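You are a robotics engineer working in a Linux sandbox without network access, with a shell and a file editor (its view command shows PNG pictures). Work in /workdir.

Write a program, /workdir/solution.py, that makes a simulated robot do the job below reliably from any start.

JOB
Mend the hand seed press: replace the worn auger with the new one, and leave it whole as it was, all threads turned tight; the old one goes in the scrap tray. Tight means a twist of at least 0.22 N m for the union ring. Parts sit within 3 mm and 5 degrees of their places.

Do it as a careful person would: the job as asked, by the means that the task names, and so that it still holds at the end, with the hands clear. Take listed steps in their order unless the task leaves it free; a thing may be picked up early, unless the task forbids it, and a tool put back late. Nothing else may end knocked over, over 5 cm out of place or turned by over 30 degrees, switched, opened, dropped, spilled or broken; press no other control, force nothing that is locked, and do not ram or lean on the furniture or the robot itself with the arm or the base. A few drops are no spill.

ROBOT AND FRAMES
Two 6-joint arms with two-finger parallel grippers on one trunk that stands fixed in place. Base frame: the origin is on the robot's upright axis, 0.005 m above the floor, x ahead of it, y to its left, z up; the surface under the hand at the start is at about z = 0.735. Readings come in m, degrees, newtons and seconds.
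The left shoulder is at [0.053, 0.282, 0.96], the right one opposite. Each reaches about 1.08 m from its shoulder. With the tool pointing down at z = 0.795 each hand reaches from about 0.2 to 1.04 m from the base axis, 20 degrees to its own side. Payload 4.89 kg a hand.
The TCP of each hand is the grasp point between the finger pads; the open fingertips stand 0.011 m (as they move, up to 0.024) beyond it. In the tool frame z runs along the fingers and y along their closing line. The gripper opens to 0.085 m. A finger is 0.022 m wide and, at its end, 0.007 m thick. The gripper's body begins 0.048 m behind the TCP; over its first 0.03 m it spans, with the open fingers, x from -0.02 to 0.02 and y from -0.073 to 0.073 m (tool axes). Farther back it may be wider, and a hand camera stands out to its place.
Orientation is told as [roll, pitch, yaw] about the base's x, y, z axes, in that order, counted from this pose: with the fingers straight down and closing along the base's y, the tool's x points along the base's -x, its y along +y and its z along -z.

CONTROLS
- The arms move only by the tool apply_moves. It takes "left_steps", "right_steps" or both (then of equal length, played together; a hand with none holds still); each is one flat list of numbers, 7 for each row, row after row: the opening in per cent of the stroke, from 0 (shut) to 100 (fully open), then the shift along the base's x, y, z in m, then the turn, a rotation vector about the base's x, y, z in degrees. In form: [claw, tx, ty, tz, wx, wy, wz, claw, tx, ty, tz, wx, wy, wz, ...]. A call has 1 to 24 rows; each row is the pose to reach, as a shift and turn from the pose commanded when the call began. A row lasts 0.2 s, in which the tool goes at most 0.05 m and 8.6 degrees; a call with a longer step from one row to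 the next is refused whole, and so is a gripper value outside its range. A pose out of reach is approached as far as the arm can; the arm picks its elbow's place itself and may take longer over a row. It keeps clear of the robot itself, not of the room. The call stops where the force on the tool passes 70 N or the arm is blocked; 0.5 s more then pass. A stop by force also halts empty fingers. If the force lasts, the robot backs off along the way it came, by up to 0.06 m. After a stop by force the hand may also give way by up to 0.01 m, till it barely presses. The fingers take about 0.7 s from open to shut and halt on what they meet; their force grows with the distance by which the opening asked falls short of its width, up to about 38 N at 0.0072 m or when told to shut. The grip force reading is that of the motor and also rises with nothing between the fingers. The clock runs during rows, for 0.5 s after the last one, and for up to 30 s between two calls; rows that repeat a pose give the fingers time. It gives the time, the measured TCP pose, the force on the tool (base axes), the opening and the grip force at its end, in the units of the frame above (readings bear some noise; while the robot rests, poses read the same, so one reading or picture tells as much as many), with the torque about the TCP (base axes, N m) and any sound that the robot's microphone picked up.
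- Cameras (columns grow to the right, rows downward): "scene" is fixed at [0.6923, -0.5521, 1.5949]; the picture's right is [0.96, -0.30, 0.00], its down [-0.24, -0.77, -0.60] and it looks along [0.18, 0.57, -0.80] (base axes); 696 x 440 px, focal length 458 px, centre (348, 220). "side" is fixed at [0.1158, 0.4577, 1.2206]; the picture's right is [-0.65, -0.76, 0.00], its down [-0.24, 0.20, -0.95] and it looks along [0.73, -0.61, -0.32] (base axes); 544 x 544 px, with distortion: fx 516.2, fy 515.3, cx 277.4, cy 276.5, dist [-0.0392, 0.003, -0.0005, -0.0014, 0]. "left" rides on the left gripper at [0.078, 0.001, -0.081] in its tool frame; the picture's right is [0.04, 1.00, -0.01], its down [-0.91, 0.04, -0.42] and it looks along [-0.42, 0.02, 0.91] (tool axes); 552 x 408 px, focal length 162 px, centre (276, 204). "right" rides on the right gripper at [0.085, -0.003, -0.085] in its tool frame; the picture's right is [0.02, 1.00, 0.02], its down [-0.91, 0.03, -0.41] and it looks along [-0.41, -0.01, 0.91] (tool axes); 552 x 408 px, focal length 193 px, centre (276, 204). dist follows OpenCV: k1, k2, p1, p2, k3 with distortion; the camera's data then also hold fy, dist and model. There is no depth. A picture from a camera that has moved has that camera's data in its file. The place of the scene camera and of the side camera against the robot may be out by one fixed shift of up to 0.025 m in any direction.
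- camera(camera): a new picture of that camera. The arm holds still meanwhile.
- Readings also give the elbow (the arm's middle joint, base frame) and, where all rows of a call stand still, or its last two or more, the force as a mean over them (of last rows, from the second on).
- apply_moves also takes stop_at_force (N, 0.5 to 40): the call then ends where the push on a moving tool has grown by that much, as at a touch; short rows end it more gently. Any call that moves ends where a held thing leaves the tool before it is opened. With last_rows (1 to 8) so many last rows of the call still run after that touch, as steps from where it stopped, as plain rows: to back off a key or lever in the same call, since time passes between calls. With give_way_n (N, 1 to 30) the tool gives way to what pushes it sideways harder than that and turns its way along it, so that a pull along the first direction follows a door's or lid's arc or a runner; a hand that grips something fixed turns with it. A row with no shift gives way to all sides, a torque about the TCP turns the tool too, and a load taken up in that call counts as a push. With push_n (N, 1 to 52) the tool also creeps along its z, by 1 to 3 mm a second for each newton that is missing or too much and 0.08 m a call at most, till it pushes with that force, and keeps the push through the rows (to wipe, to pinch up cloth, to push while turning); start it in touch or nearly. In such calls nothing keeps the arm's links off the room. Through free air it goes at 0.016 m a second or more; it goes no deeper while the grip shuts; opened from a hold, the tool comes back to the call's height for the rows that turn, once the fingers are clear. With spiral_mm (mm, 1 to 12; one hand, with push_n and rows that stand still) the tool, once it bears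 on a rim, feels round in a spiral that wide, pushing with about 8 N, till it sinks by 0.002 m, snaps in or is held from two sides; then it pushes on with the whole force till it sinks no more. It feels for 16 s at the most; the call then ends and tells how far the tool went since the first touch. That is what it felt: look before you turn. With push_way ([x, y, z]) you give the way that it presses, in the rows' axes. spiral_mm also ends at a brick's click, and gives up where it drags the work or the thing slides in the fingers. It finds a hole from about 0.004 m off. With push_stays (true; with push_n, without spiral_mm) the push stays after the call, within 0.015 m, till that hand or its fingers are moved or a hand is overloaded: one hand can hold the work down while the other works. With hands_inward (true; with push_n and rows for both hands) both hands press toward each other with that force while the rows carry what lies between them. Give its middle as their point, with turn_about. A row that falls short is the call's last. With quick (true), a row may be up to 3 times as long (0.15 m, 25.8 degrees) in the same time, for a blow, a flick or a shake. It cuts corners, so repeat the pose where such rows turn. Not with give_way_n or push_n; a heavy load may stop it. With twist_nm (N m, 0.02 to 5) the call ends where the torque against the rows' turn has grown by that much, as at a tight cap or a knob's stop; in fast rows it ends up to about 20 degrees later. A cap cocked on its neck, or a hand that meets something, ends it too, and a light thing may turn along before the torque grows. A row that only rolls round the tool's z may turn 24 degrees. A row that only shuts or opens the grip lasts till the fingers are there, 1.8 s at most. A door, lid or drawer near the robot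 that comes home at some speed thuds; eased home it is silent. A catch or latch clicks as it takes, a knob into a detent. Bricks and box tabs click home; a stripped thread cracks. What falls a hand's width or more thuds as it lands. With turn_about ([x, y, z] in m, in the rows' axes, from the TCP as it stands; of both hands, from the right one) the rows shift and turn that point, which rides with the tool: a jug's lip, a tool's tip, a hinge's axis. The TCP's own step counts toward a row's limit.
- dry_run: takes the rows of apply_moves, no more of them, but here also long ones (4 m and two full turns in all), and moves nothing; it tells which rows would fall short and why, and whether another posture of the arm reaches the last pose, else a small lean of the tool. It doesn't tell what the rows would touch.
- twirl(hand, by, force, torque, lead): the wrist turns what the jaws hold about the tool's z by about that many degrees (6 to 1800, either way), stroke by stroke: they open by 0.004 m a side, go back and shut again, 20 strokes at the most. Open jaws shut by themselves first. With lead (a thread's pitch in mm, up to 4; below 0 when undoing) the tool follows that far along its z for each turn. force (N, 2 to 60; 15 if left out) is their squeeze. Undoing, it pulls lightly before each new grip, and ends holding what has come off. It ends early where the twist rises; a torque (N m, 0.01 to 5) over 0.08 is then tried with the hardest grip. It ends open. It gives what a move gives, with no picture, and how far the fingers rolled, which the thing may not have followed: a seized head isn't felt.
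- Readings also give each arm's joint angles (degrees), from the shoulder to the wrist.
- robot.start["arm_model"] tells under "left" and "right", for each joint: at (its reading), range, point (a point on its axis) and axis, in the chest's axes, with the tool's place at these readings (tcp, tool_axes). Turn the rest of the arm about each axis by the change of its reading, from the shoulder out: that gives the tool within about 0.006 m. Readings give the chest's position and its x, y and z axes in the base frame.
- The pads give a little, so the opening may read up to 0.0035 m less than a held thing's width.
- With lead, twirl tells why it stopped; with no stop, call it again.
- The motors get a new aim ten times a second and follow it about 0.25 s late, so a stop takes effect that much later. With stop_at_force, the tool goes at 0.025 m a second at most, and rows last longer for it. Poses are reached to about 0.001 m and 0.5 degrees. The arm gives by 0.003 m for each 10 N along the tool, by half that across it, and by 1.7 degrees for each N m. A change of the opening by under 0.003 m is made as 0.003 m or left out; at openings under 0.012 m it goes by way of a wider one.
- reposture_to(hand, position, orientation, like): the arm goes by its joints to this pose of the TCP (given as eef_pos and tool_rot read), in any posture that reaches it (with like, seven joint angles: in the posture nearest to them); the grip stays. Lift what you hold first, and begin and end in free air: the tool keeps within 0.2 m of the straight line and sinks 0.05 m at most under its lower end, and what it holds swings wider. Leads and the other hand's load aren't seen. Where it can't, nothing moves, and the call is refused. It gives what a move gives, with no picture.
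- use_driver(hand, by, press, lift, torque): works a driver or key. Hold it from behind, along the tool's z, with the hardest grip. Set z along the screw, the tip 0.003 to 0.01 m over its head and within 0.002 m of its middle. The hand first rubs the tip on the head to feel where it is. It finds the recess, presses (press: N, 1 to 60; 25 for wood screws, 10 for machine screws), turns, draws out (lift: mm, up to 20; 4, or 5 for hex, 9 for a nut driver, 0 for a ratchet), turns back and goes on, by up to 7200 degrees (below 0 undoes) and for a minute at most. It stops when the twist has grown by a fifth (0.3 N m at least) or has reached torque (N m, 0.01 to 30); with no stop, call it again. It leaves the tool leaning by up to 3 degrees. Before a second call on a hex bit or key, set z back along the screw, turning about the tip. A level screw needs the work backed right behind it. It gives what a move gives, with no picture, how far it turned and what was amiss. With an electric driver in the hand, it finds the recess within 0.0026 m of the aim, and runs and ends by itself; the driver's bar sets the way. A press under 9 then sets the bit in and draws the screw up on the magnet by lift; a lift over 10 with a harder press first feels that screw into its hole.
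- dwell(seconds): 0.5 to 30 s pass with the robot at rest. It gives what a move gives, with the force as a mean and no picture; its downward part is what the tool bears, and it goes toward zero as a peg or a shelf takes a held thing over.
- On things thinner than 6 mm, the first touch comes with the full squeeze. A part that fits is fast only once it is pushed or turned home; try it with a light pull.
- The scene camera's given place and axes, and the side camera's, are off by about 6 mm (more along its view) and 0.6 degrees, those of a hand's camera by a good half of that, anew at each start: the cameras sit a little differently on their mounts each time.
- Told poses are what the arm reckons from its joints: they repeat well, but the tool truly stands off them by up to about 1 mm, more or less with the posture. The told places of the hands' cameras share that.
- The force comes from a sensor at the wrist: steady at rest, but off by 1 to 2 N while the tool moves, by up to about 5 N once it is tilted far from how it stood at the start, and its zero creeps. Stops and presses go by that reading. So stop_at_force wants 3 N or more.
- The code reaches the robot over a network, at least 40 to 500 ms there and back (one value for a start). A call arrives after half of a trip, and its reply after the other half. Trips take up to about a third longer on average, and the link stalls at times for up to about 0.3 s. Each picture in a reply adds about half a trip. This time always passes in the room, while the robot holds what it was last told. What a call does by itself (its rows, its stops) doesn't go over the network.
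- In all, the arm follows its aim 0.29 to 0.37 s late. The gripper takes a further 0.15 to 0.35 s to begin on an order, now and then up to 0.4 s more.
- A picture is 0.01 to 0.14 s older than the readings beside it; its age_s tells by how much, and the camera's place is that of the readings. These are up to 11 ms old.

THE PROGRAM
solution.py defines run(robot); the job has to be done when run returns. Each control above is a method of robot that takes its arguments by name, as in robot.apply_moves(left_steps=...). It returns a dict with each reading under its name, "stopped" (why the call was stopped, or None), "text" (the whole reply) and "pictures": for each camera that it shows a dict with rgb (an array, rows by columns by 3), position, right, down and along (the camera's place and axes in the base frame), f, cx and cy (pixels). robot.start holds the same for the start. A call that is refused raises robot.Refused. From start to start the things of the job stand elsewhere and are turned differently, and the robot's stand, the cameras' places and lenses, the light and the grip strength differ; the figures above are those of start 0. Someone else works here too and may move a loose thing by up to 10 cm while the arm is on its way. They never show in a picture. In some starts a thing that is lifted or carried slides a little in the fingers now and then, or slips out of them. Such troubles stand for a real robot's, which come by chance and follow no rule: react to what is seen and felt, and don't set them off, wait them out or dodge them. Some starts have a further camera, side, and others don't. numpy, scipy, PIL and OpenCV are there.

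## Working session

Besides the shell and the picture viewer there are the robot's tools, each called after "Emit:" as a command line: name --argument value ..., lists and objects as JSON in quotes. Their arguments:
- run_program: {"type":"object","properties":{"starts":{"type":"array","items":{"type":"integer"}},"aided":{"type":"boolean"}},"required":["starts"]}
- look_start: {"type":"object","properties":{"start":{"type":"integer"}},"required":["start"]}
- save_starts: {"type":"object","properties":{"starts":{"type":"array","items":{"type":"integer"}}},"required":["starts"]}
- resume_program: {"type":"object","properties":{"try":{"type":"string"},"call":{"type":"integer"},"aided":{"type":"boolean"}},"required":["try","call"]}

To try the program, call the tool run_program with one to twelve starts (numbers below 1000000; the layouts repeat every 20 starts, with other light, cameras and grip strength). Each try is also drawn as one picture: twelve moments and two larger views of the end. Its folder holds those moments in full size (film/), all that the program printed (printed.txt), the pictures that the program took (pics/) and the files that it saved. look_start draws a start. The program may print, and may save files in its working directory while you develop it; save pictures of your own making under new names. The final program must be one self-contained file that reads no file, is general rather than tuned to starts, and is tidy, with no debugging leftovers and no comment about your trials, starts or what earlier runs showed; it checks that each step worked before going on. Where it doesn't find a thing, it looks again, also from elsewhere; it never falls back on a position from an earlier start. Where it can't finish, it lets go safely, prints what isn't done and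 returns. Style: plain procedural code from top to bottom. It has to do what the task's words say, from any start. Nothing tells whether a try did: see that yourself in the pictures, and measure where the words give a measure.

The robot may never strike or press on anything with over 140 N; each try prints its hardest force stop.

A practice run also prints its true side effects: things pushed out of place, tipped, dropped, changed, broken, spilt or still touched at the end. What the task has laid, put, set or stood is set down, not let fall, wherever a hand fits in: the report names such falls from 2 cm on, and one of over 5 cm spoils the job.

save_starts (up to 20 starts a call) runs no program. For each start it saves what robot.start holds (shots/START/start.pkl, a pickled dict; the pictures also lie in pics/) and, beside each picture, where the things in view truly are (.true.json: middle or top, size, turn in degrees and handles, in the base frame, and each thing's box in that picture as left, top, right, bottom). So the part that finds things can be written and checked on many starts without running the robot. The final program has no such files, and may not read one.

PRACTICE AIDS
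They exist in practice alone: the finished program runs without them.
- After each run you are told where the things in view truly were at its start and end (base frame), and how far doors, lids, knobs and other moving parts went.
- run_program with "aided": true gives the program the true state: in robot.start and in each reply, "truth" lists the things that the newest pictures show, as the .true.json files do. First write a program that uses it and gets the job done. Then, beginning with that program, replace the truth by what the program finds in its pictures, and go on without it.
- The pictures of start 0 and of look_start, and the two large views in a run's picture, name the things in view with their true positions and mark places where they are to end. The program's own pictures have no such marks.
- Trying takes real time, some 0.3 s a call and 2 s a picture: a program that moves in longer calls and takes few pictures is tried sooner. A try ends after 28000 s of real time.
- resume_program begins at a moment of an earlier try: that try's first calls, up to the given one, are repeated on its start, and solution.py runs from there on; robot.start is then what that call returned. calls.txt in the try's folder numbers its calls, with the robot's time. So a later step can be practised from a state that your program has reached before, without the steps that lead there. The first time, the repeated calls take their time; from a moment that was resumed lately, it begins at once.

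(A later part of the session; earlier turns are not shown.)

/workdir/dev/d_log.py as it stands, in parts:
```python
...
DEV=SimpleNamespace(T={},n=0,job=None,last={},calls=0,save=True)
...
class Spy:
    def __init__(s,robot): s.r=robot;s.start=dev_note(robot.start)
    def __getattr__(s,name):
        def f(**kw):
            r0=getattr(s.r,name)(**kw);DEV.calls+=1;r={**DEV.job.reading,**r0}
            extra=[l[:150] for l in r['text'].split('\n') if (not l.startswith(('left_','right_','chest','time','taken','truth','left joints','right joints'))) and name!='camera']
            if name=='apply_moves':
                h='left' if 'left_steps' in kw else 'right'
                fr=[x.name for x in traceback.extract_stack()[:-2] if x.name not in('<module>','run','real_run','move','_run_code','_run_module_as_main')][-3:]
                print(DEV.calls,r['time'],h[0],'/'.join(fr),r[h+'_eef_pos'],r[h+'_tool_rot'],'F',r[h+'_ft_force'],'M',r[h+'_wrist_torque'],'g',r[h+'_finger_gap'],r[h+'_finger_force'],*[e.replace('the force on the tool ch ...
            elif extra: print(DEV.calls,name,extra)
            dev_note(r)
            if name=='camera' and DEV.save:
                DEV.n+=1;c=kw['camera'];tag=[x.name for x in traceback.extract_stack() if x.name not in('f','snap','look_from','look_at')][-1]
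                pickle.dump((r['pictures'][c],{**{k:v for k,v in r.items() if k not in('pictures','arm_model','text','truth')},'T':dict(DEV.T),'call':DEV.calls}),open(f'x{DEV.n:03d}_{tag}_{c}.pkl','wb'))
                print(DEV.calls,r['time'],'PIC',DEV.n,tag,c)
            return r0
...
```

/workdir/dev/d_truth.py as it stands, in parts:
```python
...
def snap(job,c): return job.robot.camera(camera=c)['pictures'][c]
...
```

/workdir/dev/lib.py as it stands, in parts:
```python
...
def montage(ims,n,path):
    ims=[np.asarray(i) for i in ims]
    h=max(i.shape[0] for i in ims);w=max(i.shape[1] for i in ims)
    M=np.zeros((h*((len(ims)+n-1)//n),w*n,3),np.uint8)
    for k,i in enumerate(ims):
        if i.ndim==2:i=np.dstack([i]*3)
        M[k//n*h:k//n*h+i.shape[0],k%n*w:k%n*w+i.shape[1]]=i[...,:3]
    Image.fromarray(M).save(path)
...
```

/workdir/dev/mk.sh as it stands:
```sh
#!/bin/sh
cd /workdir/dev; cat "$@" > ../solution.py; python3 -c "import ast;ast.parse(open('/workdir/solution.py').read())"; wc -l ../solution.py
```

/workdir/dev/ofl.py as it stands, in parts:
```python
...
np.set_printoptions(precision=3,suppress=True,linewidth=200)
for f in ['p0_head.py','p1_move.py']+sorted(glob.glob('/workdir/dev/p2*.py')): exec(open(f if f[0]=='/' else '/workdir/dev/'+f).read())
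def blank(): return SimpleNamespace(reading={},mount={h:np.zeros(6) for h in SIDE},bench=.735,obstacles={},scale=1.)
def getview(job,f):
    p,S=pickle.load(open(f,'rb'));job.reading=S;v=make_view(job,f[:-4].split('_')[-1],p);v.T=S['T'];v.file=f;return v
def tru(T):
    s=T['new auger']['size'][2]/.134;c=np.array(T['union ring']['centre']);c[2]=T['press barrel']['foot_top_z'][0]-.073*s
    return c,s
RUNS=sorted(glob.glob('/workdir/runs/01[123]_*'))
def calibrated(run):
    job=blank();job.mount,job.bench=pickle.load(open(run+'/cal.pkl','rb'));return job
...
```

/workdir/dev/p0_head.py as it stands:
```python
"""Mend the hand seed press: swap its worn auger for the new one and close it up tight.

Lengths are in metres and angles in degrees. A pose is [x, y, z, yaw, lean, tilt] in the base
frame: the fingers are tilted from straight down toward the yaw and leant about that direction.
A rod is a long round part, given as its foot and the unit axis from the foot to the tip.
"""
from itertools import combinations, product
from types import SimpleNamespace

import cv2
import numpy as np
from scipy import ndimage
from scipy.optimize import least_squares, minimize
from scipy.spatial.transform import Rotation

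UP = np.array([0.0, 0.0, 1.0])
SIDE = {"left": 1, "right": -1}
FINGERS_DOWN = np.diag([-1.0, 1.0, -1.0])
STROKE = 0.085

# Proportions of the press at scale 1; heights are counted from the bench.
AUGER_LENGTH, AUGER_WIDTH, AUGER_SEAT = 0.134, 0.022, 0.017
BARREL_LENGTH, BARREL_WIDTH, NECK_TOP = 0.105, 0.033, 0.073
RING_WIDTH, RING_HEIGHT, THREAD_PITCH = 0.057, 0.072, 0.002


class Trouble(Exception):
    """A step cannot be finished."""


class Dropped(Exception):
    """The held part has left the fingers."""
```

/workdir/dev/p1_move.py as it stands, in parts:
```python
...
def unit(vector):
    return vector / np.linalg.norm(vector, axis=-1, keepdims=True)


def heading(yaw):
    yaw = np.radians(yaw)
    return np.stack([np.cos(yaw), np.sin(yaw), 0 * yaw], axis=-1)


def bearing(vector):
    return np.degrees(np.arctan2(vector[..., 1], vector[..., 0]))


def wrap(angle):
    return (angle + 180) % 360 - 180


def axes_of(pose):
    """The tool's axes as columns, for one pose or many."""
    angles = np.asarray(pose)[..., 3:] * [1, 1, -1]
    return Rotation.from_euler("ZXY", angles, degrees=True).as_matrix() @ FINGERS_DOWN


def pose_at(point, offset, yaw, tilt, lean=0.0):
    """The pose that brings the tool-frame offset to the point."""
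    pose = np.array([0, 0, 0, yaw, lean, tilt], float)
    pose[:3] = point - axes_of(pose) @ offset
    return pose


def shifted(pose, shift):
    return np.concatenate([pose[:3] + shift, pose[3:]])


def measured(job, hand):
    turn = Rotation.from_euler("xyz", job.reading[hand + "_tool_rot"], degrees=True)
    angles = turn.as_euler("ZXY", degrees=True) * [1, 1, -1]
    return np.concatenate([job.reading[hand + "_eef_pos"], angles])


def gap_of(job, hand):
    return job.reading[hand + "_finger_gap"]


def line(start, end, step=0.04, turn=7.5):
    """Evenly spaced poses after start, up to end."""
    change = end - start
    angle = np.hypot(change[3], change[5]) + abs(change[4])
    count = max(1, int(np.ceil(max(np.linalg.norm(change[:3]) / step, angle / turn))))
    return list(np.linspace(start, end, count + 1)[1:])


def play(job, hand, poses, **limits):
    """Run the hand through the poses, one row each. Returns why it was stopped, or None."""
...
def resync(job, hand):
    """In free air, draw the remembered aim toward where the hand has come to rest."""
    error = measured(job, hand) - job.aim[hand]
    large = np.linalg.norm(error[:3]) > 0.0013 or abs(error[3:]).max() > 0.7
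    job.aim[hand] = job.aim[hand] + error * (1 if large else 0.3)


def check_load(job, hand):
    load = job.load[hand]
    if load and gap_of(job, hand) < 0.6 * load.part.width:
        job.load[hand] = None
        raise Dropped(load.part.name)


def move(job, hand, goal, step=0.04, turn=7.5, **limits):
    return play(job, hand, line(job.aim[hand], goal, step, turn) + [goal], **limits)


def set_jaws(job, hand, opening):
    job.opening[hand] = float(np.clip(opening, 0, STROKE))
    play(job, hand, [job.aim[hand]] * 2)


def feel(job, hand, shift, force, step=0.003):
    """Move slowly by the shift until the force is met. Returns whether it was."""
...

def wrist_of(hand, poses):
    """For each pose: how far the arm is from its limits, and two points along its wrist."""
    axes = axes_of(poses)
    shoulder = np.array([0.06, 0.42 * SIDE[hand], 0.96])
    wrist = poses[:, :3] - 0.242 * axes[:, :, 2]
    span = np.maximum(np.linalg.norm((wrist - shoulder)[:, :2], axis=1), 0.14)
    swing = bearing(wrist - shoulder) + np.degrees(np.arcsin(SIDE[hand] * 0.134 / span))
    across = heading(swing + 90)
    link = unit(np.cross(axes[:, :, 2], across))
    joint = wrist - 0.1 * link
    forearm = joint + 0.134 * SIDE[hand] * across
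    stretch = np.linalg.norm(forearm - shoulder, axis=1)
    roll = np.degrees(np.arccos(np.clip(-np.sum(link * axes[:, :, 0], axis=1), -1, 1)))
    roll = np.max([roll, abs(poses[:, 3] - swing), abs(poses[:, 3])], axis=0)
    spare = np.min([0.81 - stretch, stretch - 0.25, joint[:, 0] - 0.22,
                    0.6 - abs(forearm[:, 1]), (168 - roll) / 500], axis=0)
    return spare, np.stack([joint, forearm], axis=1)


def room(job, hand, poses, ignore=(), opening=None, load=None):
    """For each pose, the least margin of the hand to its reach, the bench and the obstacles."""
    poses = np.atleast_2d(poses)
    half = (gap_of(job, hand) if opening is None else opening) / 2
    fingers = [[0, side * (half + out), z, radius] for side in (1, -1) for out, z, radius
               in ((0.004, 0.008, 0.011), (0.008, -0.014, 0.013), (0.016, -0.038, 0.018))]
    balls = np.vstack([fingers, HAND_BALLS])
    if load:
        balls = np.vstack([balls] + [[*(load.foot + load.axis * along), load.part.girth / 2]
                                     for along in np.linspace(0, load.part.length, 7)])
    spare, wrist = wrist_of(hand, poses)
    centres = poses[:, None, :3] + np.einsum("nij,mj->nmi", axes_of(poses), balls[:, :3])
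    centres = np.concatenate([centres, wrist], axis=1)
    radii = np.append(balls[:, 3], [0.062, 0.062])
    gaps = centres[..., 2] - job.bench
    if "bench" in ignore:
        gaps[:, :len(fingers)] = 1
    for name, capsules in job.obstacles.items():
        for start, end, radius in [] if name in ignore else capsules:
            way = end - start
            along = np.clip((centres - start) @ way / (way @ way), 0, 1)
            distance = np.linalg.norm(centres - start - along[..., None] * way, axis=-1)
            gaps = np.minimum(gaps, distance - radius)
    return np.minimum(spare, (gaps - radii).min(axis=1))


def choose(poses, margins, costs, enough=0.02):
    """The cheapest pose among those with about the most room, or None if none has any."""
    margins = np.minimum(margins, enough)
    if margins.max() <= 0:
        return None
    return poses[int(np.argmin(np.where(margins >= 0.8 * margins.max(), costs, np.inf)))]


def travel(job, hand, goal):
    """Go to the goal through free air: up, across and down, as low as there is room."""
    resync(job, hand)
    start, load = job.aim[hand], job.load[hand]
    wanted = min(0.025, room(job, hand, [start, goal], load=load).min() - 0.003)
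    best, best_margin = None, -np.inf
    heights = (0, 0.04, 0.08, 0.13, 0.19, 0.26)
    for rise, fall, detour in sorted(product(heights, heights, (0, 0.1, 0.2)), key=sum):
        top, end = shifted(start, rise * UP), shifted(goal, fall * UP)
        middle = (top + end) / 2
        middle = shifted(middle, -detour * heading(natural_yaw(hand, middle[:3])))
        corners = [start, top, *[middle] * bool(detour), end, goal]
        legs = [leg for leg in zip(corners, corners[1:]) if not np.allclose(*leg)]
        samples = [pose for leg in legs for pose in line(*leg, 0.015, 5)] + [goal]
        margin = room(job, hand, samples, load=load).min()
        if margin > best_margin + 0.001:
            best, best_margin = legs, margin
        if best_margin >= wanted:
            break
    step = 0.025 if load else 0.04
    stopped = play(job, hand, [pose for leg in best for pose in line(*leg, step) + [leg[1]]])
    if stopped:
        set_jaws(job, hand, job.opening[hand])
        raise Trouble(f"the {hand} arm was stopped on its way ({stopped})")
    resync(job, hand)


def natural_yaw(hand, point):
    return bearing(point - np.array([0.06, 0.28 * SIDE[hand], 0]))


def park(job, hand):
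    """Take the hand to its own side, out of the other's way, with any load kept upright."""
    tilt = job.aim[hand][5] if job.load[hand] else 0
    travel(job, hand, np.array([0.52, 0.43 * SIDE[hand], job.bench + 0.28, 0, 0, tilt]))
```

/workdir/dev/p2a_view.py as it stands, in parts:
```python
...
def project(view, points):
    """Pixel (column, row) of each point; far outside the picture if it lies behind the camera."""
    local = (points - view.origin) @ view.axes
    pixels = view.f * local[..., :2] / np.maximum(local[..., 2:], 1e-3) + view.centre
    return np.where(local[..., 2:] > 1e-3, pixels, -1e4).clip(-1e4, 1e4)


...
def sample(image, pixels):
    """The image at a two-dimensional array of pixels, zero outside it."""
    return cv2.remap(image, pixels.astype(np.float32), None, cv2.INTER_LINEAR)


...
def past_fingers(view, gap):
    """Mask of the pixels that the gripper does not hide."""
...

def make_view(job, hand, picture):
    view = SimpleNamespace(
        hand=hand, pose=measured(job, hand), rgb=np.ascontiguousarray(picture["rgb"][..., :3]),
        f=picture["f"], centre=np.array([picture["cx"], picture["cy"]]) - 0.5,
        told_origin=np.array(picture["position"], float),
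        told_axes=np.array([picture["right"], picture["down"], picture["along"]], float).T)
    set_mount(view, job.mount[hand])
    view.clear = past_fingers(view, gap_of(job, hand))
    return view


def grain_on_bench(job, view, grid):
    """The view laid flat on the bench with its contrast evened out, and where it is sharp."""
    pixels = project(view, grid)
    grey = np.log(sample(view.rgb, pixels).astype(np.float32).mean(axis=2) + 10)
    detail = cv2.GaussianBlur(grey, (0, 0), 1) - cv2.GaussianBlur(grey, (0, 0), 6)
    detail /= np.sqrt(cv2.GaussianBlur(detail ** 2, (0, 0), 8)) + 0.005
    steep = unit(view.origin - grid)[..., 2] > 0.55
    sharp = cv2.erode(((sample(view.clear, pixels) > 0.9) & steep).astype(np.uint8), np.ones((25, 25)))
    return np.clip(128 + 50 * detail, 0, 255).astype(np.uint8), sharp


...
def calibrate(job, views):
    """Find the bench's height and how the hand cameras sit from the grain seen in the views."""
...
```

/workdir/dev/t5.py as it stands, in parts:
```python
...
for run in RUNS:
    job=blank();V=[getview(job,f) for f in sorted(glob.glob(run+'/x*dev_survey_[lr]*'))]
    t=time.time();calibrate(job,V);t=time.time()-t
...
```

View /workdir/dev/a.png

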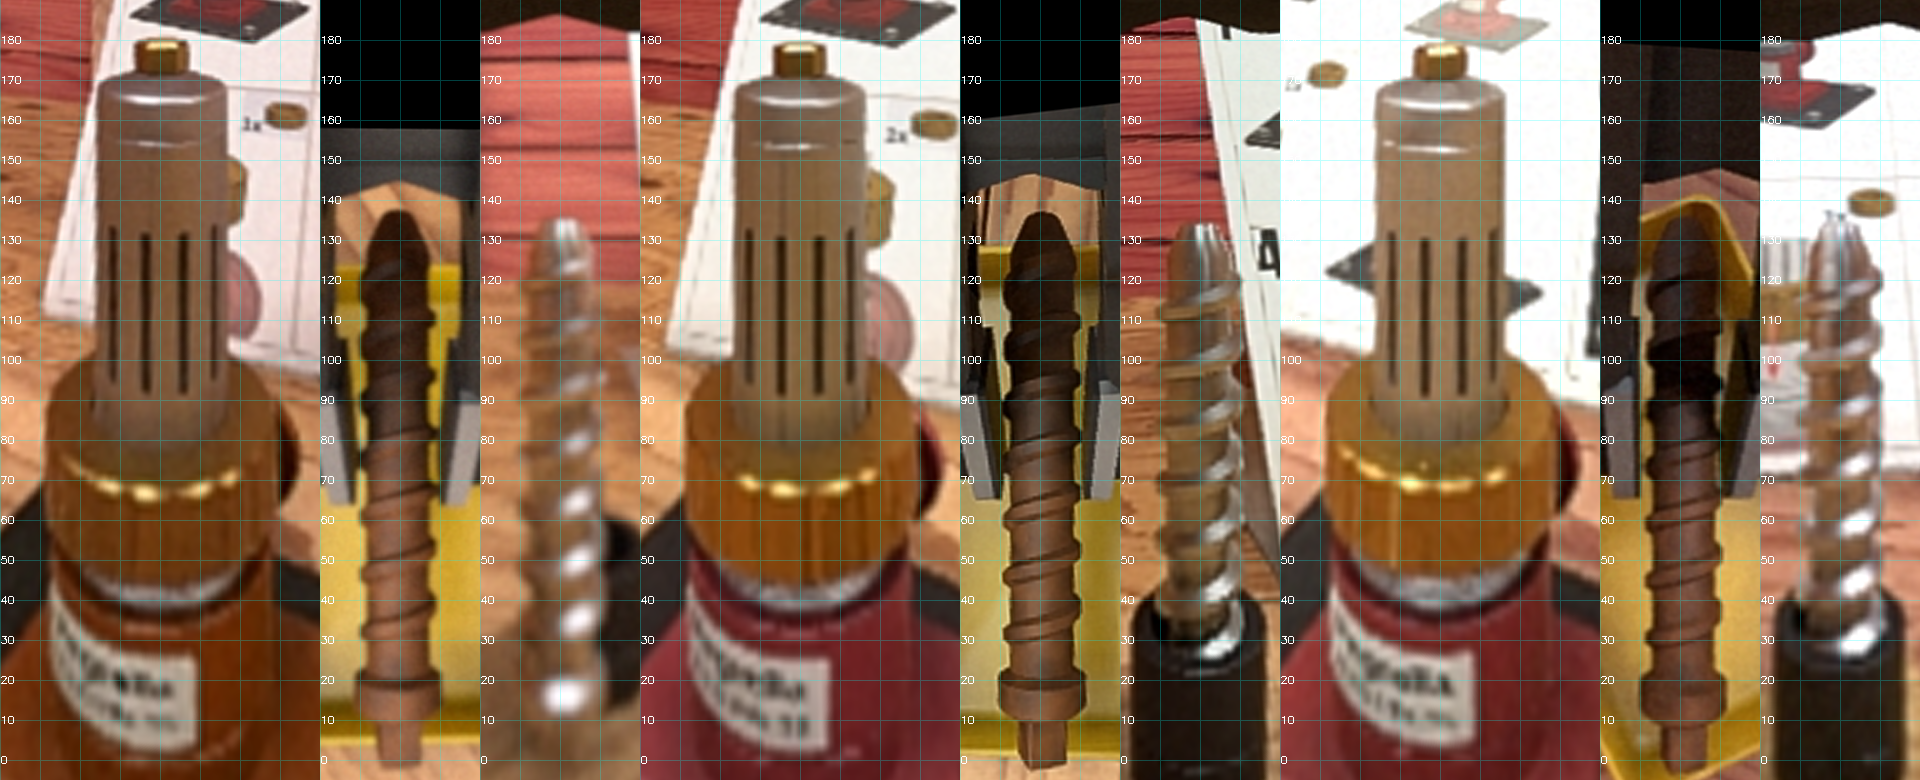

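View /workdir/dev/b.png

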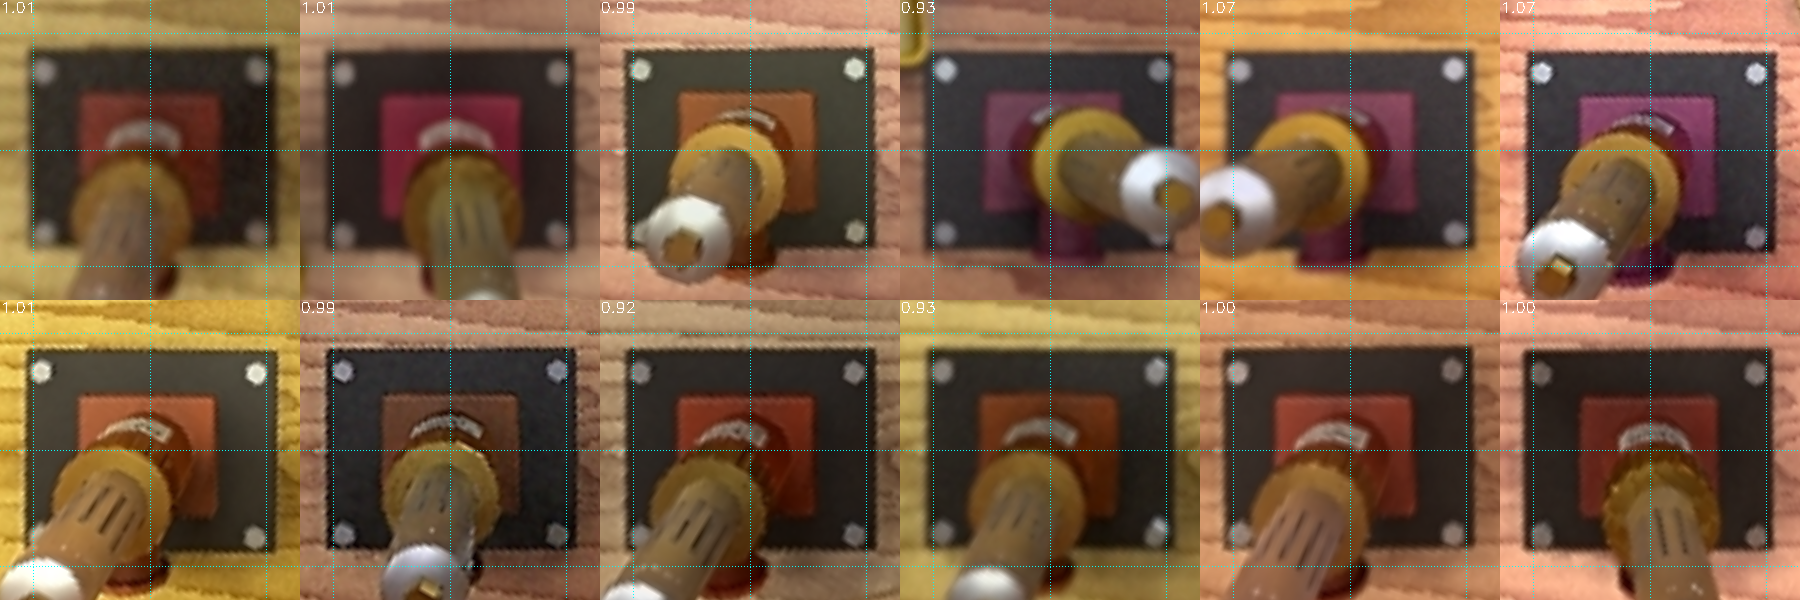

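```bash
cd /workdir/dev; python3 - <<'E'
s=open('p2a_view.py').read()
s=s.replace('''    view.clear = past_fingers(view, gap_of(job, hand))
''','''    view.clear = past_fingers(view, gap_of(job, hand))
    shade = np.log(view.rgb.astype(np.float32) + 20)
    view.grey, view.edges = shade.mean(axis=2), edge_field(shade) * view.clear[..., None]
''').replace('''def make_view(''','''def edge_field(shade):
    """Each pixel's edge as a vector at twice the gradient's angle, with the contrast evened out."""
    shade = cv2.GaussianBlur(2 * shade - shade.mean(axis=2, keepdims=True), (0, 0), 0.7)
    down, right = np.gradient(shade, axis=(0, 1))
    field = np.dstack([(right ** 2 - down ** 2).mean(axis=2), (2 * right * down).mean(axis=2)])
    energy = (right ** 2 + down ** 2).mean(axis=2)
    usual = cv2.GaussianBlur(energy, (0, 0), 3) + 9 * np.median(energy)
    return field / np.sqrt(energy * usual + 1e-12)[..., None]


def make_view(''')
open('p2a_view.py','w').write(s)
E
cat > p2b_match.py <<'E'

# ---------------------------------------------------------------- matching outlines

def pieces(start, end, count):
    points = np.linspace(start, end, count + 1)
    return np.stack([points[:-1], points[1:]], axis=1)


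def round_outline(flanks, rims):
    """Short edges of a turned part, their ends as (height, radius, quarter turns from the viewer).

    A flank is (height, radius, height, radius); a rim is (height, radius, from, to quarter turns).
    """
    edges = []
    for side in (1, -1):
        edges += [pieces((low, near, side), (high, far, side), 1 + int((high - low) / 0.005))
                  for low, near, high, far in flanks]
        edges += [pieces((height, radius, side * first), (height, radius, side * last),
                         2 + int(radius * (last - first) / 0.004)) for height, radius, first, last in rims]
    return np.concatenate(edges)


AUGER_OUTLINE = round_outline(
    [(0, 0.0055, 0.01, 0.0055), (0.011, 0.011, 0.02, 0.011), (0.022, 0.0085, 0.122, 0.0085),
     (0.124, 0.008, 0.134, 0.004)],
    [(0, 0.0055, 0, 1), (0.011, 0.011, 0, 1), (0.02, 0.011, 0, 1), (0.134, 0.004, 0, 2)])
BARREL_OUTLINE = round_outline(
    [(-0.0115, 0.0283, 0.009, 0.0283), (0.018, 0.0165, 0.094, 0.0165), (0.097, 0.0065, 0.105, 0.0065)],
    [(-0.0115, 0.0283, 0, 1), (0.0095, 0.028, 0, 1.4), (0.0095, 0.0175, 0, 1), (0.094, 0.016, 0, 2),
     (0.105, 0.0065, 0, 2)])
SQUARE = np.concatenate([pieces(start, end, 9) for start, end in (
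    ((-0.42, -0.5), (0.42, -0.5)), ((-0.42, 0.5), (0.42, 0.5)),
    ((-0.5, -0.4), (-0.5, 0.4)), ((0.5, -0.4), (0.5, 0.4)))])


def on_rods(view, feet, axes, scales, marks):
    """Pixels of marks (height, radius, quarter turns from the viewer) on each of many rods."""
    beside = np.cross(axes, view.origin - feet)
    distance = np.linalg.norm(beside, axis=1, keepdims=True) + 1e-9
    beside = beside / distance
    height, radius, quarters = marks.reshape(-1, 3).T
    height, radius = height * np.reshape(scales, (-1, 1)), radius * np.reshape(scales, (-1, 1))
    angle = quarters * np.pi / 2
    angle = angle - np.sin(angle) * np.minimum(radius / distance, 1)
    local = np.stack(np.broadcast_arrays(height, radius * np.cos(angle), radius * np.sin(angle)), axis=-1)
    frames = np.stack(np.broadcast_arrays(axes, np.cross(beside, axes), beside), axis=1)
    return project(view, feet[:, None] + local @ frames).reshape(len(feet), *marks.shape[:-1], 2)


def on_rectangles(view, centres, height, yaws, sizes):
    """Pixels of the short edges of many level rectangles."""
    sides = np.stack([heading(yaws), heading(yaws + 90)], axis=1) * sizes[:, :, None]
    middles = np.column_stack([centres, np.broadcast_to(height, len(centres))])
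    return project(view, middles[:, None, None] + SQUARE @ sides[:, None])


def edge_match(view, ends):
    """How well the view's edges run along each set of short edges, and the share of them in sight."""
    middle, way = ends.mean(axis=2), ends[:, :, 1] - ends[:, :, 0]
    field = sample(view.ridges, middle)
    right, down = way[..., 0], way[..., 1]
    match = (field[..., 0] * (down ** 2 - right ** 2) - field[..., 1] * 2 * right * down)
    return np.array([(match / (right ** 2 + down ** 2 + 0.3)).mean(axis=1), field[..., 2].mean(axis=1)])


def flight_match(view, feet, axes, scales):
    """How clearly each rod shows the stripes of an auger's flight."""
    heights = 0.04 + FLIGHT_PITCH * np.arange(24) / 4
    marks = np.array([[(height, 0.008, quarters) for height in heights] for quarters in (-0.35, 0.35)])
    pixels = on_rods(view, feet, axes, scales, marks).reshape(len(feet), -1, 2)
    grey = sample(view.grey, pixels).reshape(len(feet), 2, 6, 4)
    clear = sample(view.clear, pixels).reshape(grey.shape).min(axis=3) > 0.99
    waves = (grey @ np.array([1, 1j, -1, -1j])) * clear
    return abs((waves / (abs(waves) + 0.25)).mean(axis=2)).mean(axis=1)


def best_match(views, match, guesses, freedom, blurs):
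    """Climb from the best guesses through ever sharper edges. Returns the winner and its score.

    match(view, guesses) gives edge_match's pair. freedom is the change in each number of a
    guess that moves its outline by about a metre, or zero where it is fixed.
    """
    def score(trials):
        batches = np.array_split(trials, 1 + len(trials) // 3000)
        total, seen = np.hstack([sum(match(view, batch) for view in views) for batch in batches])
        return total / np.maximum(seen, 0.7 * len(views))

    random = np.random.default_rng(0)
    guesses = np.atleast_2d(np.array(guesses, float))
    for stage, blur in enumerate(blurs):
        for view in views:
            width = max(0.6, blur * view.f / view.distance)
            ridges = cv2.GaussianBlur(view.edges, (0, 0), width) - cv2.GaussianBlur(view.edges, (0, 0), 3 * width + 2)
            view.ridges = np.dstack([ridges, view.clear])
        guesses = guesses[np.argsort(-score(guesses))[:4 ** (len(blurs) - stage)]]
        for step in blur * np.geomspace(1, 0.35 if stage + 1 < len(blurs) else 0.1, 4 + 3 * stage):
            changes = random.normal(size=(len(guesses), max(16, 200 // len(guesses)), len(freedom)))
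            changes[:, 0] = 0
            trials = guesses[:, None] + changes * step * np.array(freedom)
            scores = score(trials.reshape(-1, len(freedom))).reshape(len(guesses), -1)
            guesses = trials[np.arange(len(guesses)), scores.argmax(axis=1)]
    return guesses[scores.max(axis=1).argmax()], scores.max()


def spread_out(*ranges):
    return np.stack(np.meshgrid(*ranges, indexing="ij"), axis=-1).reshape(-1, len(ranges))


def around(point, reach, step):
    return [middle + np.arange(-reach, reach + step / 2, step) for middle in point[:2]]

E
sed -i 's/^AUGER_LENGTH, AUGER_WIDTH, AUGER_SEAT = .*/AUGER_LENGTH, AUGER_WIDTH, AUGER_SEAT, FLIGHT_PITCH = 0.134, 0.022, 0.017, 0.0143/' p0_head.py
cat > t7.py <<'E'
from ofl import *
def press(job,V,g,blurs):
    def match(view,g):
        feet=np.column_stack([g[:,:2],job.bench+NECK_TOP*g[:,3]])
        return (edge_match(view,on_rectangles(view,g[:,:2],job.bench+.005,g[:,2],g[:,3:]*[.12,.15]))+edge_match(view,on_rods(view,feet,UP,g[:,3],BARREL_OUTLINE[::2])))/2
    return best_match(V,match,g,[1,1,700,8],blurs)
def tray(job,V,g,blurs):
    def match(view,g):
        return edge_match(view,on_rectangles(view,g[:,:2],job.bench+g[:,5],g[:,2],g[:,3:5]))
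    return best_match(V,match,g,[1,1,700,1,1,1],blurs)
def auger(job,V,g,blurs):
    def match(view,g):
        m=edge_match(view,on_rods(view,g,UP,job.scale,AUGER_OUTLINE[::2]));m[0]+=flight_match(view,g,UP,job.scale);return m
    return best_match(V,match,g,[1,1,0],blurs)
if __name__=='__main__':
  for run in RUNS[int(sys.argv[1])::2]:
    job=calibrated(run);A=[getview(job,f) for f in sorted(glob.glob(run+'/x*dev_survey_[lr]*'))];V=A[:6]
    T=V[0].T;c,s=tru(T);job.scale=s
    for v in A:v.distance=np.linalg.norm(v.origin-c-.04*UP)
    t0=time.time();G=spread_out(*around([.75,.05],.26,.014),np.arange(-24,25,12),[1]);p,sc=press(job,V,G,[.007,.003,.001])
    t1=time.time();_,s2=press(job,V,G[np.linalg.norm(G[:,:2]-c[:2],axis=1)>.06],[.007,.003,.001])
    p2,sc2=press(job,A,p,[.002,.001])
    o='%s P %s %.1f %.2f/%.2f fine %s %.3f'%(run[-2:],np.round((p[:2]-c[:2])*1000,1),p[2]-T['press barrel']['yaw']-90,sc,s2,np.round((p2[:2]-c[:2])*1000,1),p2[3]-s)
    tc=np.array(T['scrap']['top'])
    t2=time.time();G=spread_out(*around(c+[0,-.2,0],.26,.014),np.arange(-180,0,12),[.186],[.114],[.033]);p,sc=tray(job,V,G,[.007,.003,.001])
    t3=time.time();_,s2=tray(job,V,G[np.linalg.norm(G[:,:2]-tc[:2],axis=1)>.06],[.007,.003,.001])
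    o+=' | T %s %.1f %s %.3f %.2f/%.2f'%(np.round((p[:2]-tc[:2])*1000,1),p[2]-T['scrap']['yaw'],np.round((p[3:5]-T['scrap']['size'])*1000),p[5],sc,s2)
    a=np.array(T['new auger']['centre'])
    t4=time.time();G=spread_out(*around(c+[0,.1,0],.26,.004),[job.bench+.011]);p,sc=auger(job,V,G,[.003,.002,.001])
    t5=time.time();_,s2=auger(job,V,G[np.linalg.norm(G[:,:2]-a[:2],axis=1)>.04],[.003,.002,.001])
    o+=' | A %s %.2f/%.2f'%(np.round((p[:2]-a[:2])*1000,1),sc,s2)
    print(o,'t %.0f %.0f %.0f'%(t1-t0,t3-t2,t5-t4),flush=True)
E
export OMP_NUM_THREADS=1 OPENBLAS_NUM_THREADS=1; python3 t7.py 0 > o0.txt 2>&1 & python3 t7.py 1 > o1.txt 2>&1; wait; cat o0.txt o1.txt
```

```text
t9 P [-1.8  0.9] 0.3 0.57/0.21 fine [-1.6  0.6] 0.003 | T [-1.7  2.7] -0.1 [ 3. -1.] 0.034 0.65/0.33 | A [-2.7 -2.6] 0.79/0.50 t 2 1 2
11 P [-0.3 -0.3] 0.3 0.60/0.22 fine [-0.4 -0.3] -0.001 | T [1.2 0.1] 0.2 [ 3. -1.] 0.030 0.59/0.41 | A [-5.2 -5. ] 0.71/0.32 t 2 1 2
13 P [-0.9  0.3] 0.4 0.57/0.24 fine [-1.1  0.2] 0.001 | T [-0.2 -0.6] -0.2 [3. 1.] 0.030 0.68/0.32 | A [-0.7 -0.2] 0.75/0.34 t 2 1 2
15 P [ 0.3 -0.6] -0.4 0.53/0.19 fine [ 0.1 -0.6] -0.000 | T [2.8 0.3] -0.2 [2. 4.] 0.031 0.55/0.37 | A [ 1.2 -1.2] 0.75/0.59 t 2 1 2
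17 P [-0.2  0.3] 0.3 0.53/0.22 fine [-0.3  0.2] -0.003 | T [-0.3  1.6] -0.6 [ 3. -0.] 0.037 0.68/0.31 | A [ 0.8 -1.7] 0.64/0.35 t 2 1 2
19 P [0.5 0.5] -0.1 0.60/0.19 fine [0.4 0.6] 0.000 | T [0.9 0.3] -0.4 [3. 2.] 0.030 0.66/0.39 | A [-2.  -3.1] 0.50/0.37 t 2 1 2
22 P [0.3 0.3] -0.5 0.49/0.19 fine [0.2 0.2] -0.001 | T [0.4 2.1] 0.2 [ 3. -0.] 0.033 0.65/0.40 | A [1.8 0.7] 0.54/0.38 t 2 1 2
24 P [-0.9  0.7] 0.4 0.55/0.19 fine [-0.7  0.7] 0.003 | T [-1.   1.6] 0.3 [3. 3.] 0.031 0.61/0.35 | A [-3.3 -2.1] 0.77/0.33 t 2 1 2
26 P [-0.2  0. ] -0.1 0.62/0.23 fine [-0.2 -0.2] 0.006 | T [-0.8  1.7] 0.0 [ 3. -1.] 0.038 0.69/0.65 | A [-0.7 -3.3] 0.71/0.37 t 1 1 2
28 P [-0.7 -0.2] -0.6 0.59/0.22 fine [-0.5 -0.4] 0.001 | T [-1.6  0.6] 0.1 [2. 4.] 0.033 0.58/0.32 | A [-0.5 -3.2] 0.73/0.39 t 2 1 2
30 P [-1.2 -0.8] 0.3 0.59/0.19 fine [-0.9 -0.9] 0.001 | T [-0.6  1.1] -0.2 [ 3. -0.] 0.037 0.64/0.40 | A [-2.8 -2.9] 0.75/0.33 t 2 1 2
32 P [ 0.1 -1.2] 0.3 0.66/0.24 fine [-0.  -1.4] -0.002 | T [ 0.8 -1.4] -0.2 [4. 1.] 0.032 0.67/0.55 | A [ 0.1 -3. ] 0.79/0.38 t 2 1 2
38 P [-0.6 -0.5] 0.1 0.58/0.19 fine [-0.4 -0.4] -0.001 | T [-1.2  1.4] 0.4 [2. 4.] 0.031 0.59/0.40 | A [-1.3 -3.1] 0.74/0.39 t 2 1 2
10 P [-1.5 -0.6] 0.6 0.58/0.22 fine [-1.4 -0.7] 0.000 | T [-1.1  1.5] -0.1 [ 3. -0.] 0.037 0.64/0.37 | A [-6.3 -4.9] 0.76/0.33 t 2 1 2
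12 P [-0.7 -1.3] 0.6 0.61/0.21 fine [-0.4 -1.1] 0.001 | T [-0.6  0.8] -0.2 [4. 0.] 0.034 0.58/0.55 | A [-6.6 -6.9] 0.60/0.38 t 2 1 2
14 P [-0.8 -0. ] -0.2 0.61/0.20 fine [-0.8 -0. ] -0.004 | T [0.9 0.6] 0.2 [-0. -1.] 0.036 0.54/0.41 | A [2.5 2.9] 0.72/0.39 t 2 1 2
16 P [-0.8 -0.5] 0.1 0.57/0.21 fine [-0.5 -0.5] -0.003 | T [-0.4  1.8] -0.2 [3. 3.] 0.034 0.58/0.36 | A [-11.1  -5.5] 0.59/0.44 t 2 1 2
18 P [-0.9 -1. ] 0.2 0.60/0.22 fine [-0.4 -0.9] 0.002 | T [-2.1  1.5] 0.4 [3. 6.] 0.032 0.62/0.38 | A [-0.6 -1.7] 0.85/0.44 t 2 1 2
21 P [-0.3  0.6] 0.8 0.57/0.18 fine [-0.6  0.6] 0.002 | T [0.  0.2] -0.6 [3. 3.] 0.032 0.67/0.31 | A [-4.3 -5.9] 0.71/0.30 t 2 1 2
23 P [-0.6  0.1] 0.2 0.58/0.21 fine [-0.6 -0.1] -0.002 | T [-4.6  3.7] -0.2 [2. 7.] 0.036 0.66/0.35 | A [ 0.1 -1.9] 0.74/0.35 t 2 1 2
25 P [-0.9  0.3] -0.4 0.57/0.19 fine [-1.   0.2] -0.001 | T [0.4 1.1] -0.3 [2. 3.] 0.031 0.65/0.32 | A [-0.6 -2. ] 0.74/0.32 t 2 1 2
27 P [-1.  -0.1] -0.4 0.58/0.24 fine [-0.8 -0.2] 0.001 | T [-1.9  1.2] 0.4 [3. 4.] 0.036 0.62/0.41 | A [ 0.1 -0.9] 0.58/0.32 t 2 1 2
29 P [0.4 0. ] -0.0 0.59/0.17 fine [ 0.3 -0. ] 0.001 | T [0.1 1.6] -0.2 [ 4. -0.] 0.034 0.58/0.30 | A [-4.1 -4.3] 0.78/0.62 t 2 1 2
31 P [-0.9  0.6] 0.6 0.58/0.23 fine [-0.9  0.6] 0.002 | T [0.5 1. ] 0.3 [ 3. -1.] 0.031 0.63/0.37 | A [-0.3 -1. ] 0.79/0.43 t 2 1 2
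33 P [-0.2  0.4] 0.5 0.60/0.22 fine [-0.5  0.3] 0.002 | T [ 0.4 -0.4] -0.3 [3. 1.] 0.030 0.68/0.31 | A [ 1.1 -0.2] 0.76/0.35 t 2 1 2
```

```bash
cd /workdir/dev; cp p3_job.py old_p3.py; python3 - <<'E'
s=open('p0_head.py').read()
a=s.index('class Trouble')
s=s[:a]+'''class Trouble(Exception):
    """A step went wrong and has to be tried again."""

'''
s=s.replace('''A rod is a long round part, given as its foot and the unit axis from the foot to the tip.
''','''The augers and the barrel are rods, each with a foot and a unit axis from the foot to the tip.
''').replace('''RING_WIDTH, RING_HEIGHT, THREAD_PITCH = 0.057, 0.072, 0.002
''','''RING_WIDTH, RING_HEIGHT, THREAD_PITCH = 0.057, 0.072, 0.002
RING_TWIST = 0.4  # N m, safely over the 0.22 N m that count as tight
''')
open('p0_head.py','w').write(s)

s=open('p1_move.py').read()
a=s.index('def check_load');b=s.index('def move(')
s=s[:a]+'''def check_load(job, hand):
    load = job.load[hand]
    if load and gap_of(job, hand) < 0.6 * load.part.width:
        job.load[hand] = None
        load.part.lost, load.part.foot = True, np.append(job.aim[hand][:2], job.bench)
        raise Trouble(f"the {load.part.name} slipped out of the fingers")


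'''+s[b:]
s=s.replace('''def shifted(pose, shift):
    return np.concatenate([pose[:3] + shift, pose[3:]])
''','''def shifted(pose, shift):
    return np.concatenate([pose[..., :3] + shift, pose[..., 3:]], axis=-1)


def backed_off(pose, distance=0.08):
    return shifted(pose, -distance * axes_of(pose)[..., 2])


def held_rod(height, angle, depth):
    """Foot and axis, in the tool frame, of a rod that stands upright when the tilt is this angle.

    The rod's axis crosses the fingers' this high above its foot and this deep beyond the TCP.
    """
    angle = np.radians(angle)
    axis = np.stack([-np.sin(angle), 0 * angle, -np.cos(angle)], axis=-1)
    return np.multiply.outer(depth, UP) - np.expand_dims(height, -1) * axis, axis
''')
s=s.replace('and two points along its wrist.','and points along its forearm.')
s=s.replace('''    spare = np.min([0.81 - stretch, stretch - 0.25, joint[:, 0] - 0.22,
                    0.6 - abs(forearm[:, 1]), (168 - roll) / 500], axis=0)
    return spare, np.stack([joint, forearm], axis=1)
''','''    spare = np.min([0.81 - stretch, stretch - 0.2, joint[:, 0] - 0.2,
                    0.68 - abs(forearm[:, 1] + 0.07), (170 - roll) / 500], axis=0)
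    bend = np.sqrt(np.maximum(0.41 ** 2 - (stretch / 2) ** 2, 0))[:, None]
    elbow = (forearm + shoulder) / 2 + bend * unit(np.cross(forearm - shoulder, across))
    return spare, np.stack([joint, *np.linspace(forearm, elbow, 6)], axis=1)


def other_hand(hand):
    return "left" if hand == "right" else "right"
''').replace('def wrist_of','def arm_of')
a=s.index('    if load:\n        balls');b=s.index('def choose')
s=s[:a]+'''    if load:
        foot, axis = held_rod(*load.hold)
        carried = [[*(foot + axis * height), load.part.girth / 2]
                   for height in np.linspace(-0.03, load.part.length - 0.02, 8)]
        balls = np.vstack([balls, carried])
    spare, arm = arm_of(hand, poses)
    centres = poses[:, None, :3] + np.einsum("nij,mj->nmi", axes_of(poses), balls[:, :3])
    centres = np.concatenate([centres, arm], axis=1)
    radii = np.append(balls[:, 3], [0.062, 0.062] + [0.052] * 5)
    gaps = centres[..., 2] - job.bench
    if "bench" in ignore:
        gaps[:, :len(fingers)] = 1
    other = job.aim[other_hand(hand)]
    joints = [other[:3], backed_off(other, 0.24)[:3], *arm_of(other_hand(hand), other[None])[1][0, [0, 1, -1]]]
    capsules = [(start, end, 0.09) for start, end in zip(joints, joints[1:])]
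    capsules += [one for name, some in job.obstacles.items() if name not in ignore for one in some]
    for start, end, radius in capsules:
        way = end - start
        along = np.clip((centres - start) @ way / (way @ way), 0, 1)
        gaps = np.minimum(gaps, np.linalg.norm(centres - start - along[..., None] * way, axis=-1) - radius)
    return np.minimum(spare, (gaps - radii).min(axis=1))


'''+s[b:]
a=s.index('def choose');b=s.index('def travel')
s=s[:a]+'''def choose(margins, costs, enough=0.015):
    """Index of the cheapest option among those with about the most room, or None if none has any."""
    margins = np.minimum(margins, enough)
    if margins.max() <= 0:
        return None
    return int(np.argmin(np.where(margins >= 0.8 * margins.max(), costs, np.inf)))


def free_sweep(job, hand, pose_for):
    """The widest range of yaws, up to 110 degrees, in which the hand can work on the press."""
    yaws = np.arange(-165, 166, 5)
    poses = np.array([pose_for(yaw) for yaw in yaws])
    facing = axes_of(poses)[:, 0, 2] > -0.3
    runs, count = ndimage.label(facing & (room(job, hand, poses, ["press"], STROKE) > 0.012))
    if not count:
        return 0, 0
    run = yaws[runs == 1 + np.argmax(np.bincount(runs)[1:])]
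    low = np.clip(natural_yaw(hand, job.press) - 55, run[0], max(run[0], run[-1] - 110))
    return low, min(low + 110, run[-1])


'''+s[b:]
s=s.replace('''    step = 0.025 if load else 0.04
''','''    if best_margin < min(wanted, 0):
        raise Trouble(f"the {hand} arm has no free way")
    step = 0.025 if load else 0.04
''').replace('''        set_jaws(job, hand, job.opening[hand])
        raise Trouble(f"the {hand} arm was stopped''','''        raise Trouble(f"the {hand} arm was stopped''').replace("line(*leg, step) + [leg[1]]])","line(*leg, step) + [leg[1]]] + [goal])")
a=s.index('def park')
s=s[:a]+'''def park(job, hand):
    """Take the hand to its own side, out of the other's way, with any load upright over the bench."""
    load = job.load[hand]
    goal = np.array([0.5, 0.42 if hand == "left" else -0.56, job.bench + 0.3, 0, 0, 0])
    if load:
        goal[[0, 2, 5]] = job.press[0] - 0.1, job.bench + 0.24, load.hold[1]
    if np.linalg.norm((goal - job.aim[hand])[:3]) > 0.03:
        travel(job, hand, goal)


def withdraw(job, hand):
    """Get the hand away from whatever it is close to: straight up with a load, else backward."""
    if job.load[hand]:
        rise = job.bench + 0.26 - job.aim[hand][2]
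        if rise > 0.01:
            feel(job, hand, rise * UP, 20, 0.005)
    elif room(job, hand, job.aim[hand])[0] < 0.02 or job.aim[hand][2] < job.bench + 0.2:
        set_jaws(job, hand, max(job.opening[hand], gap_of(job, hand) + 0.015, 0.04))
        feel(job, hand, -0.08 * axes_of(job.aim[hand])[:, 2], 15, 0.005)

'''
open('p1_move.py','w').write(s)

s=open('p2a_view.py').read()
s=s.replace('''def grain_on_bench''','''def snap(job, hand):
    return make_view(job, hand, job.robot.camera(camera=hand)["pictures"][hand])


def look_from(job, hand, poses):
    """Views from those of the poses that the hand has room for."""
    views = []
    for pose in np.array(poses, float):
        if room(job, hand, pose, load=job.load[hand])[0] > 0.005:
            travel(job, hand, pose)
            views.append(snap(job, hand))
    return views


def grain_on_bench''')
open('p2a_view.py','w').write(s)

s=open('p2b_match.py').read()
a=s.index('BARREL_OUTLINE =');b=s.index('SQUARE =')
s=s[:a]+'''BARREL_OUTLINE = round_outline(
    [(-0.0115, 0.0283, 0.009, 0.0283), (0.02, 0.0165, 0.094, 0.0165), (0.097, 0.0065, 0.105, 0.0065)],
    [(-0.0115, 0.0283, 0, 1), (0.0095, 0.028, 0, 1.4), (0.0095, 0.0175, 0, 1), (0.094, 0.016, 0, 2),
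     (0.105, 0.0065, 0, 2)])
'''+s[b:]
s=s.replace('def best_match(views, match, guesses, freedom, blurs):','def best_match(views, match, guesses, freedom, blurs, distance):').replace('view.distance','distance')
s=s.replace('''guess that moves its outline by about a metre, or zero where it is fixed.''','''guess that moves its outline by about a metre, or zero where it is fixed. blurs are in
    metres at about this distance from the cameras.''')
s=s.replace('''def flight_match(view, feet, axes, scales):
    """How clearly each rod shows the stripes of an auger's flight."""''','''def flight_match(view, feet, axes, scales):
    """How clearly each rod shows the stripes of an auger's flight, from 0 to 1."""''')
open('p2b_match.py','w').write(s)
E
cat > p2c_find.py <<'E'

# ---------------------------------------------------------------- finding things

def beyond(values, low, high):
    """How far each row of values lies outside the bounds, in units of their width."""
    low, high = np.array(low), np.array(high)
    return (np.maximum(0, np.maximum(low - values, values - high)) / (high - low)).sum(axis=1)


def set_press_top(job, top):
    """Enter the press as an obstacle that is built up to this height at scale 1."""
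    foot, spout = job.press, 0.045 * heading(job.press_yaw)
    job.obstacles["press"] = [(foot, foot + 0.055 * job.scale * UP, 0.034),
                              (foot - 0.04 * UP, foot - 0.03 * UP, 0.065),
                              (foot + 0.04 * UP, foot + 0.04 * UP + spout, 0.022),
                              (foot, foot + (top * job.scale - 0.012) * UP, 0.018)]


def find_press(job, views):
    """Fit the press's plate, ring and barrel: place, yaw and scale."""
    def match(view, guess):
        feet = np.column_stack([guess[:, :2], job.bench + NECK_TOP * guess[:, 3]])
        plate = on_rectangles(view, guess[:, :2], job.bench + 0.005, guess[:, 2], guess[:, 3:] * [0.12, 0.15])
        barrel = on_rods(view, feet, UP, guess[:, 3], BARREL_OUTLINE[::2])
        return (edge_match(view, plate) + edge_match(view, barrel)) / 2

    guesses = spread_out(*around([0.72, 0], 0.33, 0.014), np.arange(-36, 37, 12), [1])
    best, score = best_match(views, match, guesses, [1, 1, 700, 8], [0.007, 0.003, 0.001], 0.4)
    if score < 0.34:
        raise Trouble("the press is not in sight")
    job.press, job.press_yaw, job.scale = np.append(best[:2], job.bench), best[2], best[3]
    set_press_top(job, NECK_TOP + BARREL_LENGTH)


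def find_leaflet(job, views):
    """Enter the white card that leans behind the press as an obstacle, if there is one."""
    border = [(side, up, side, 0) for side in (-1, 1) for up in np.arange(0.02, 0.16, 0.02)]
    border = np.array(border + [(along, 0, 0, -1) for along in np.linspace(-0.9, 0.9, 18)])
    for view in views:
        usual, bright = np.percentile(view.rgb[view.clear > 0, 2], [50, 98.5])
        white = np.clip((view.rgb[..., 2] - usual) / (bright - usual + 1) * 2.5 - 1, 0, 1)
        view.white = np.dstack([white.astype(np.float32), view.clear])

    def on_card(guess, along, up):
        lean = np.radians(guess[:, 4:])
        slope = heading(guess[:, 2]) * np.sin(lean) + UP * np.cos(lean)
        foot = np.column_stack([guess[:, :2], np.full(len(guess), job.bench)])
        return foot[:, None] + along[..., None] * heading(guess[:, 2] + 90)[:, None] + up[..., None] * slope[:, None]

    def match(view, guess):
        contrast, seen = 0, 0
        for width in (0.006, 0.02):
            inside, outside = (sample(view.white, project(view, on_card(
                guess, border[:, 0] * guess[:, 3:4] / 2 + out * border[:, 2], border[:, 1] + out * border[:, 3])))
                for out in (-width, width))
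            both = inside[..., 1] * outside[..., 1] / 2
            contrast, seen = contrast + (both * (inside - outside)[..., 0]).mean(axis=1), seen + both.mean(axis=1)
        return np.array([contrast - beyond(guess[:, 3:], [0.25, 5], [0.55, 45]), seen])

    guesses = spread_out(*around(job.press + [0.2, 0, 0], 0.3, 0.025), np.arange(-48, 49, 8), [0.42], [28])
    best, score = best_match(views, match, guesses, [1, 1, 250, 2, 400], [0.015, 0.006, 0.003], 0.4)
    if score > 0.15:
        rows = [on_card(best[None], best[3] * np.array([-0.5, 0.5]), np.array([up, up]))[0]
                for up in np.arange(0.01, 0.32, 0.03)]
        job.obstacles["leaflet"] = [(start, end, 0.012) for start, end in rows]
        job.leaflet = best


def in_front(job, points):
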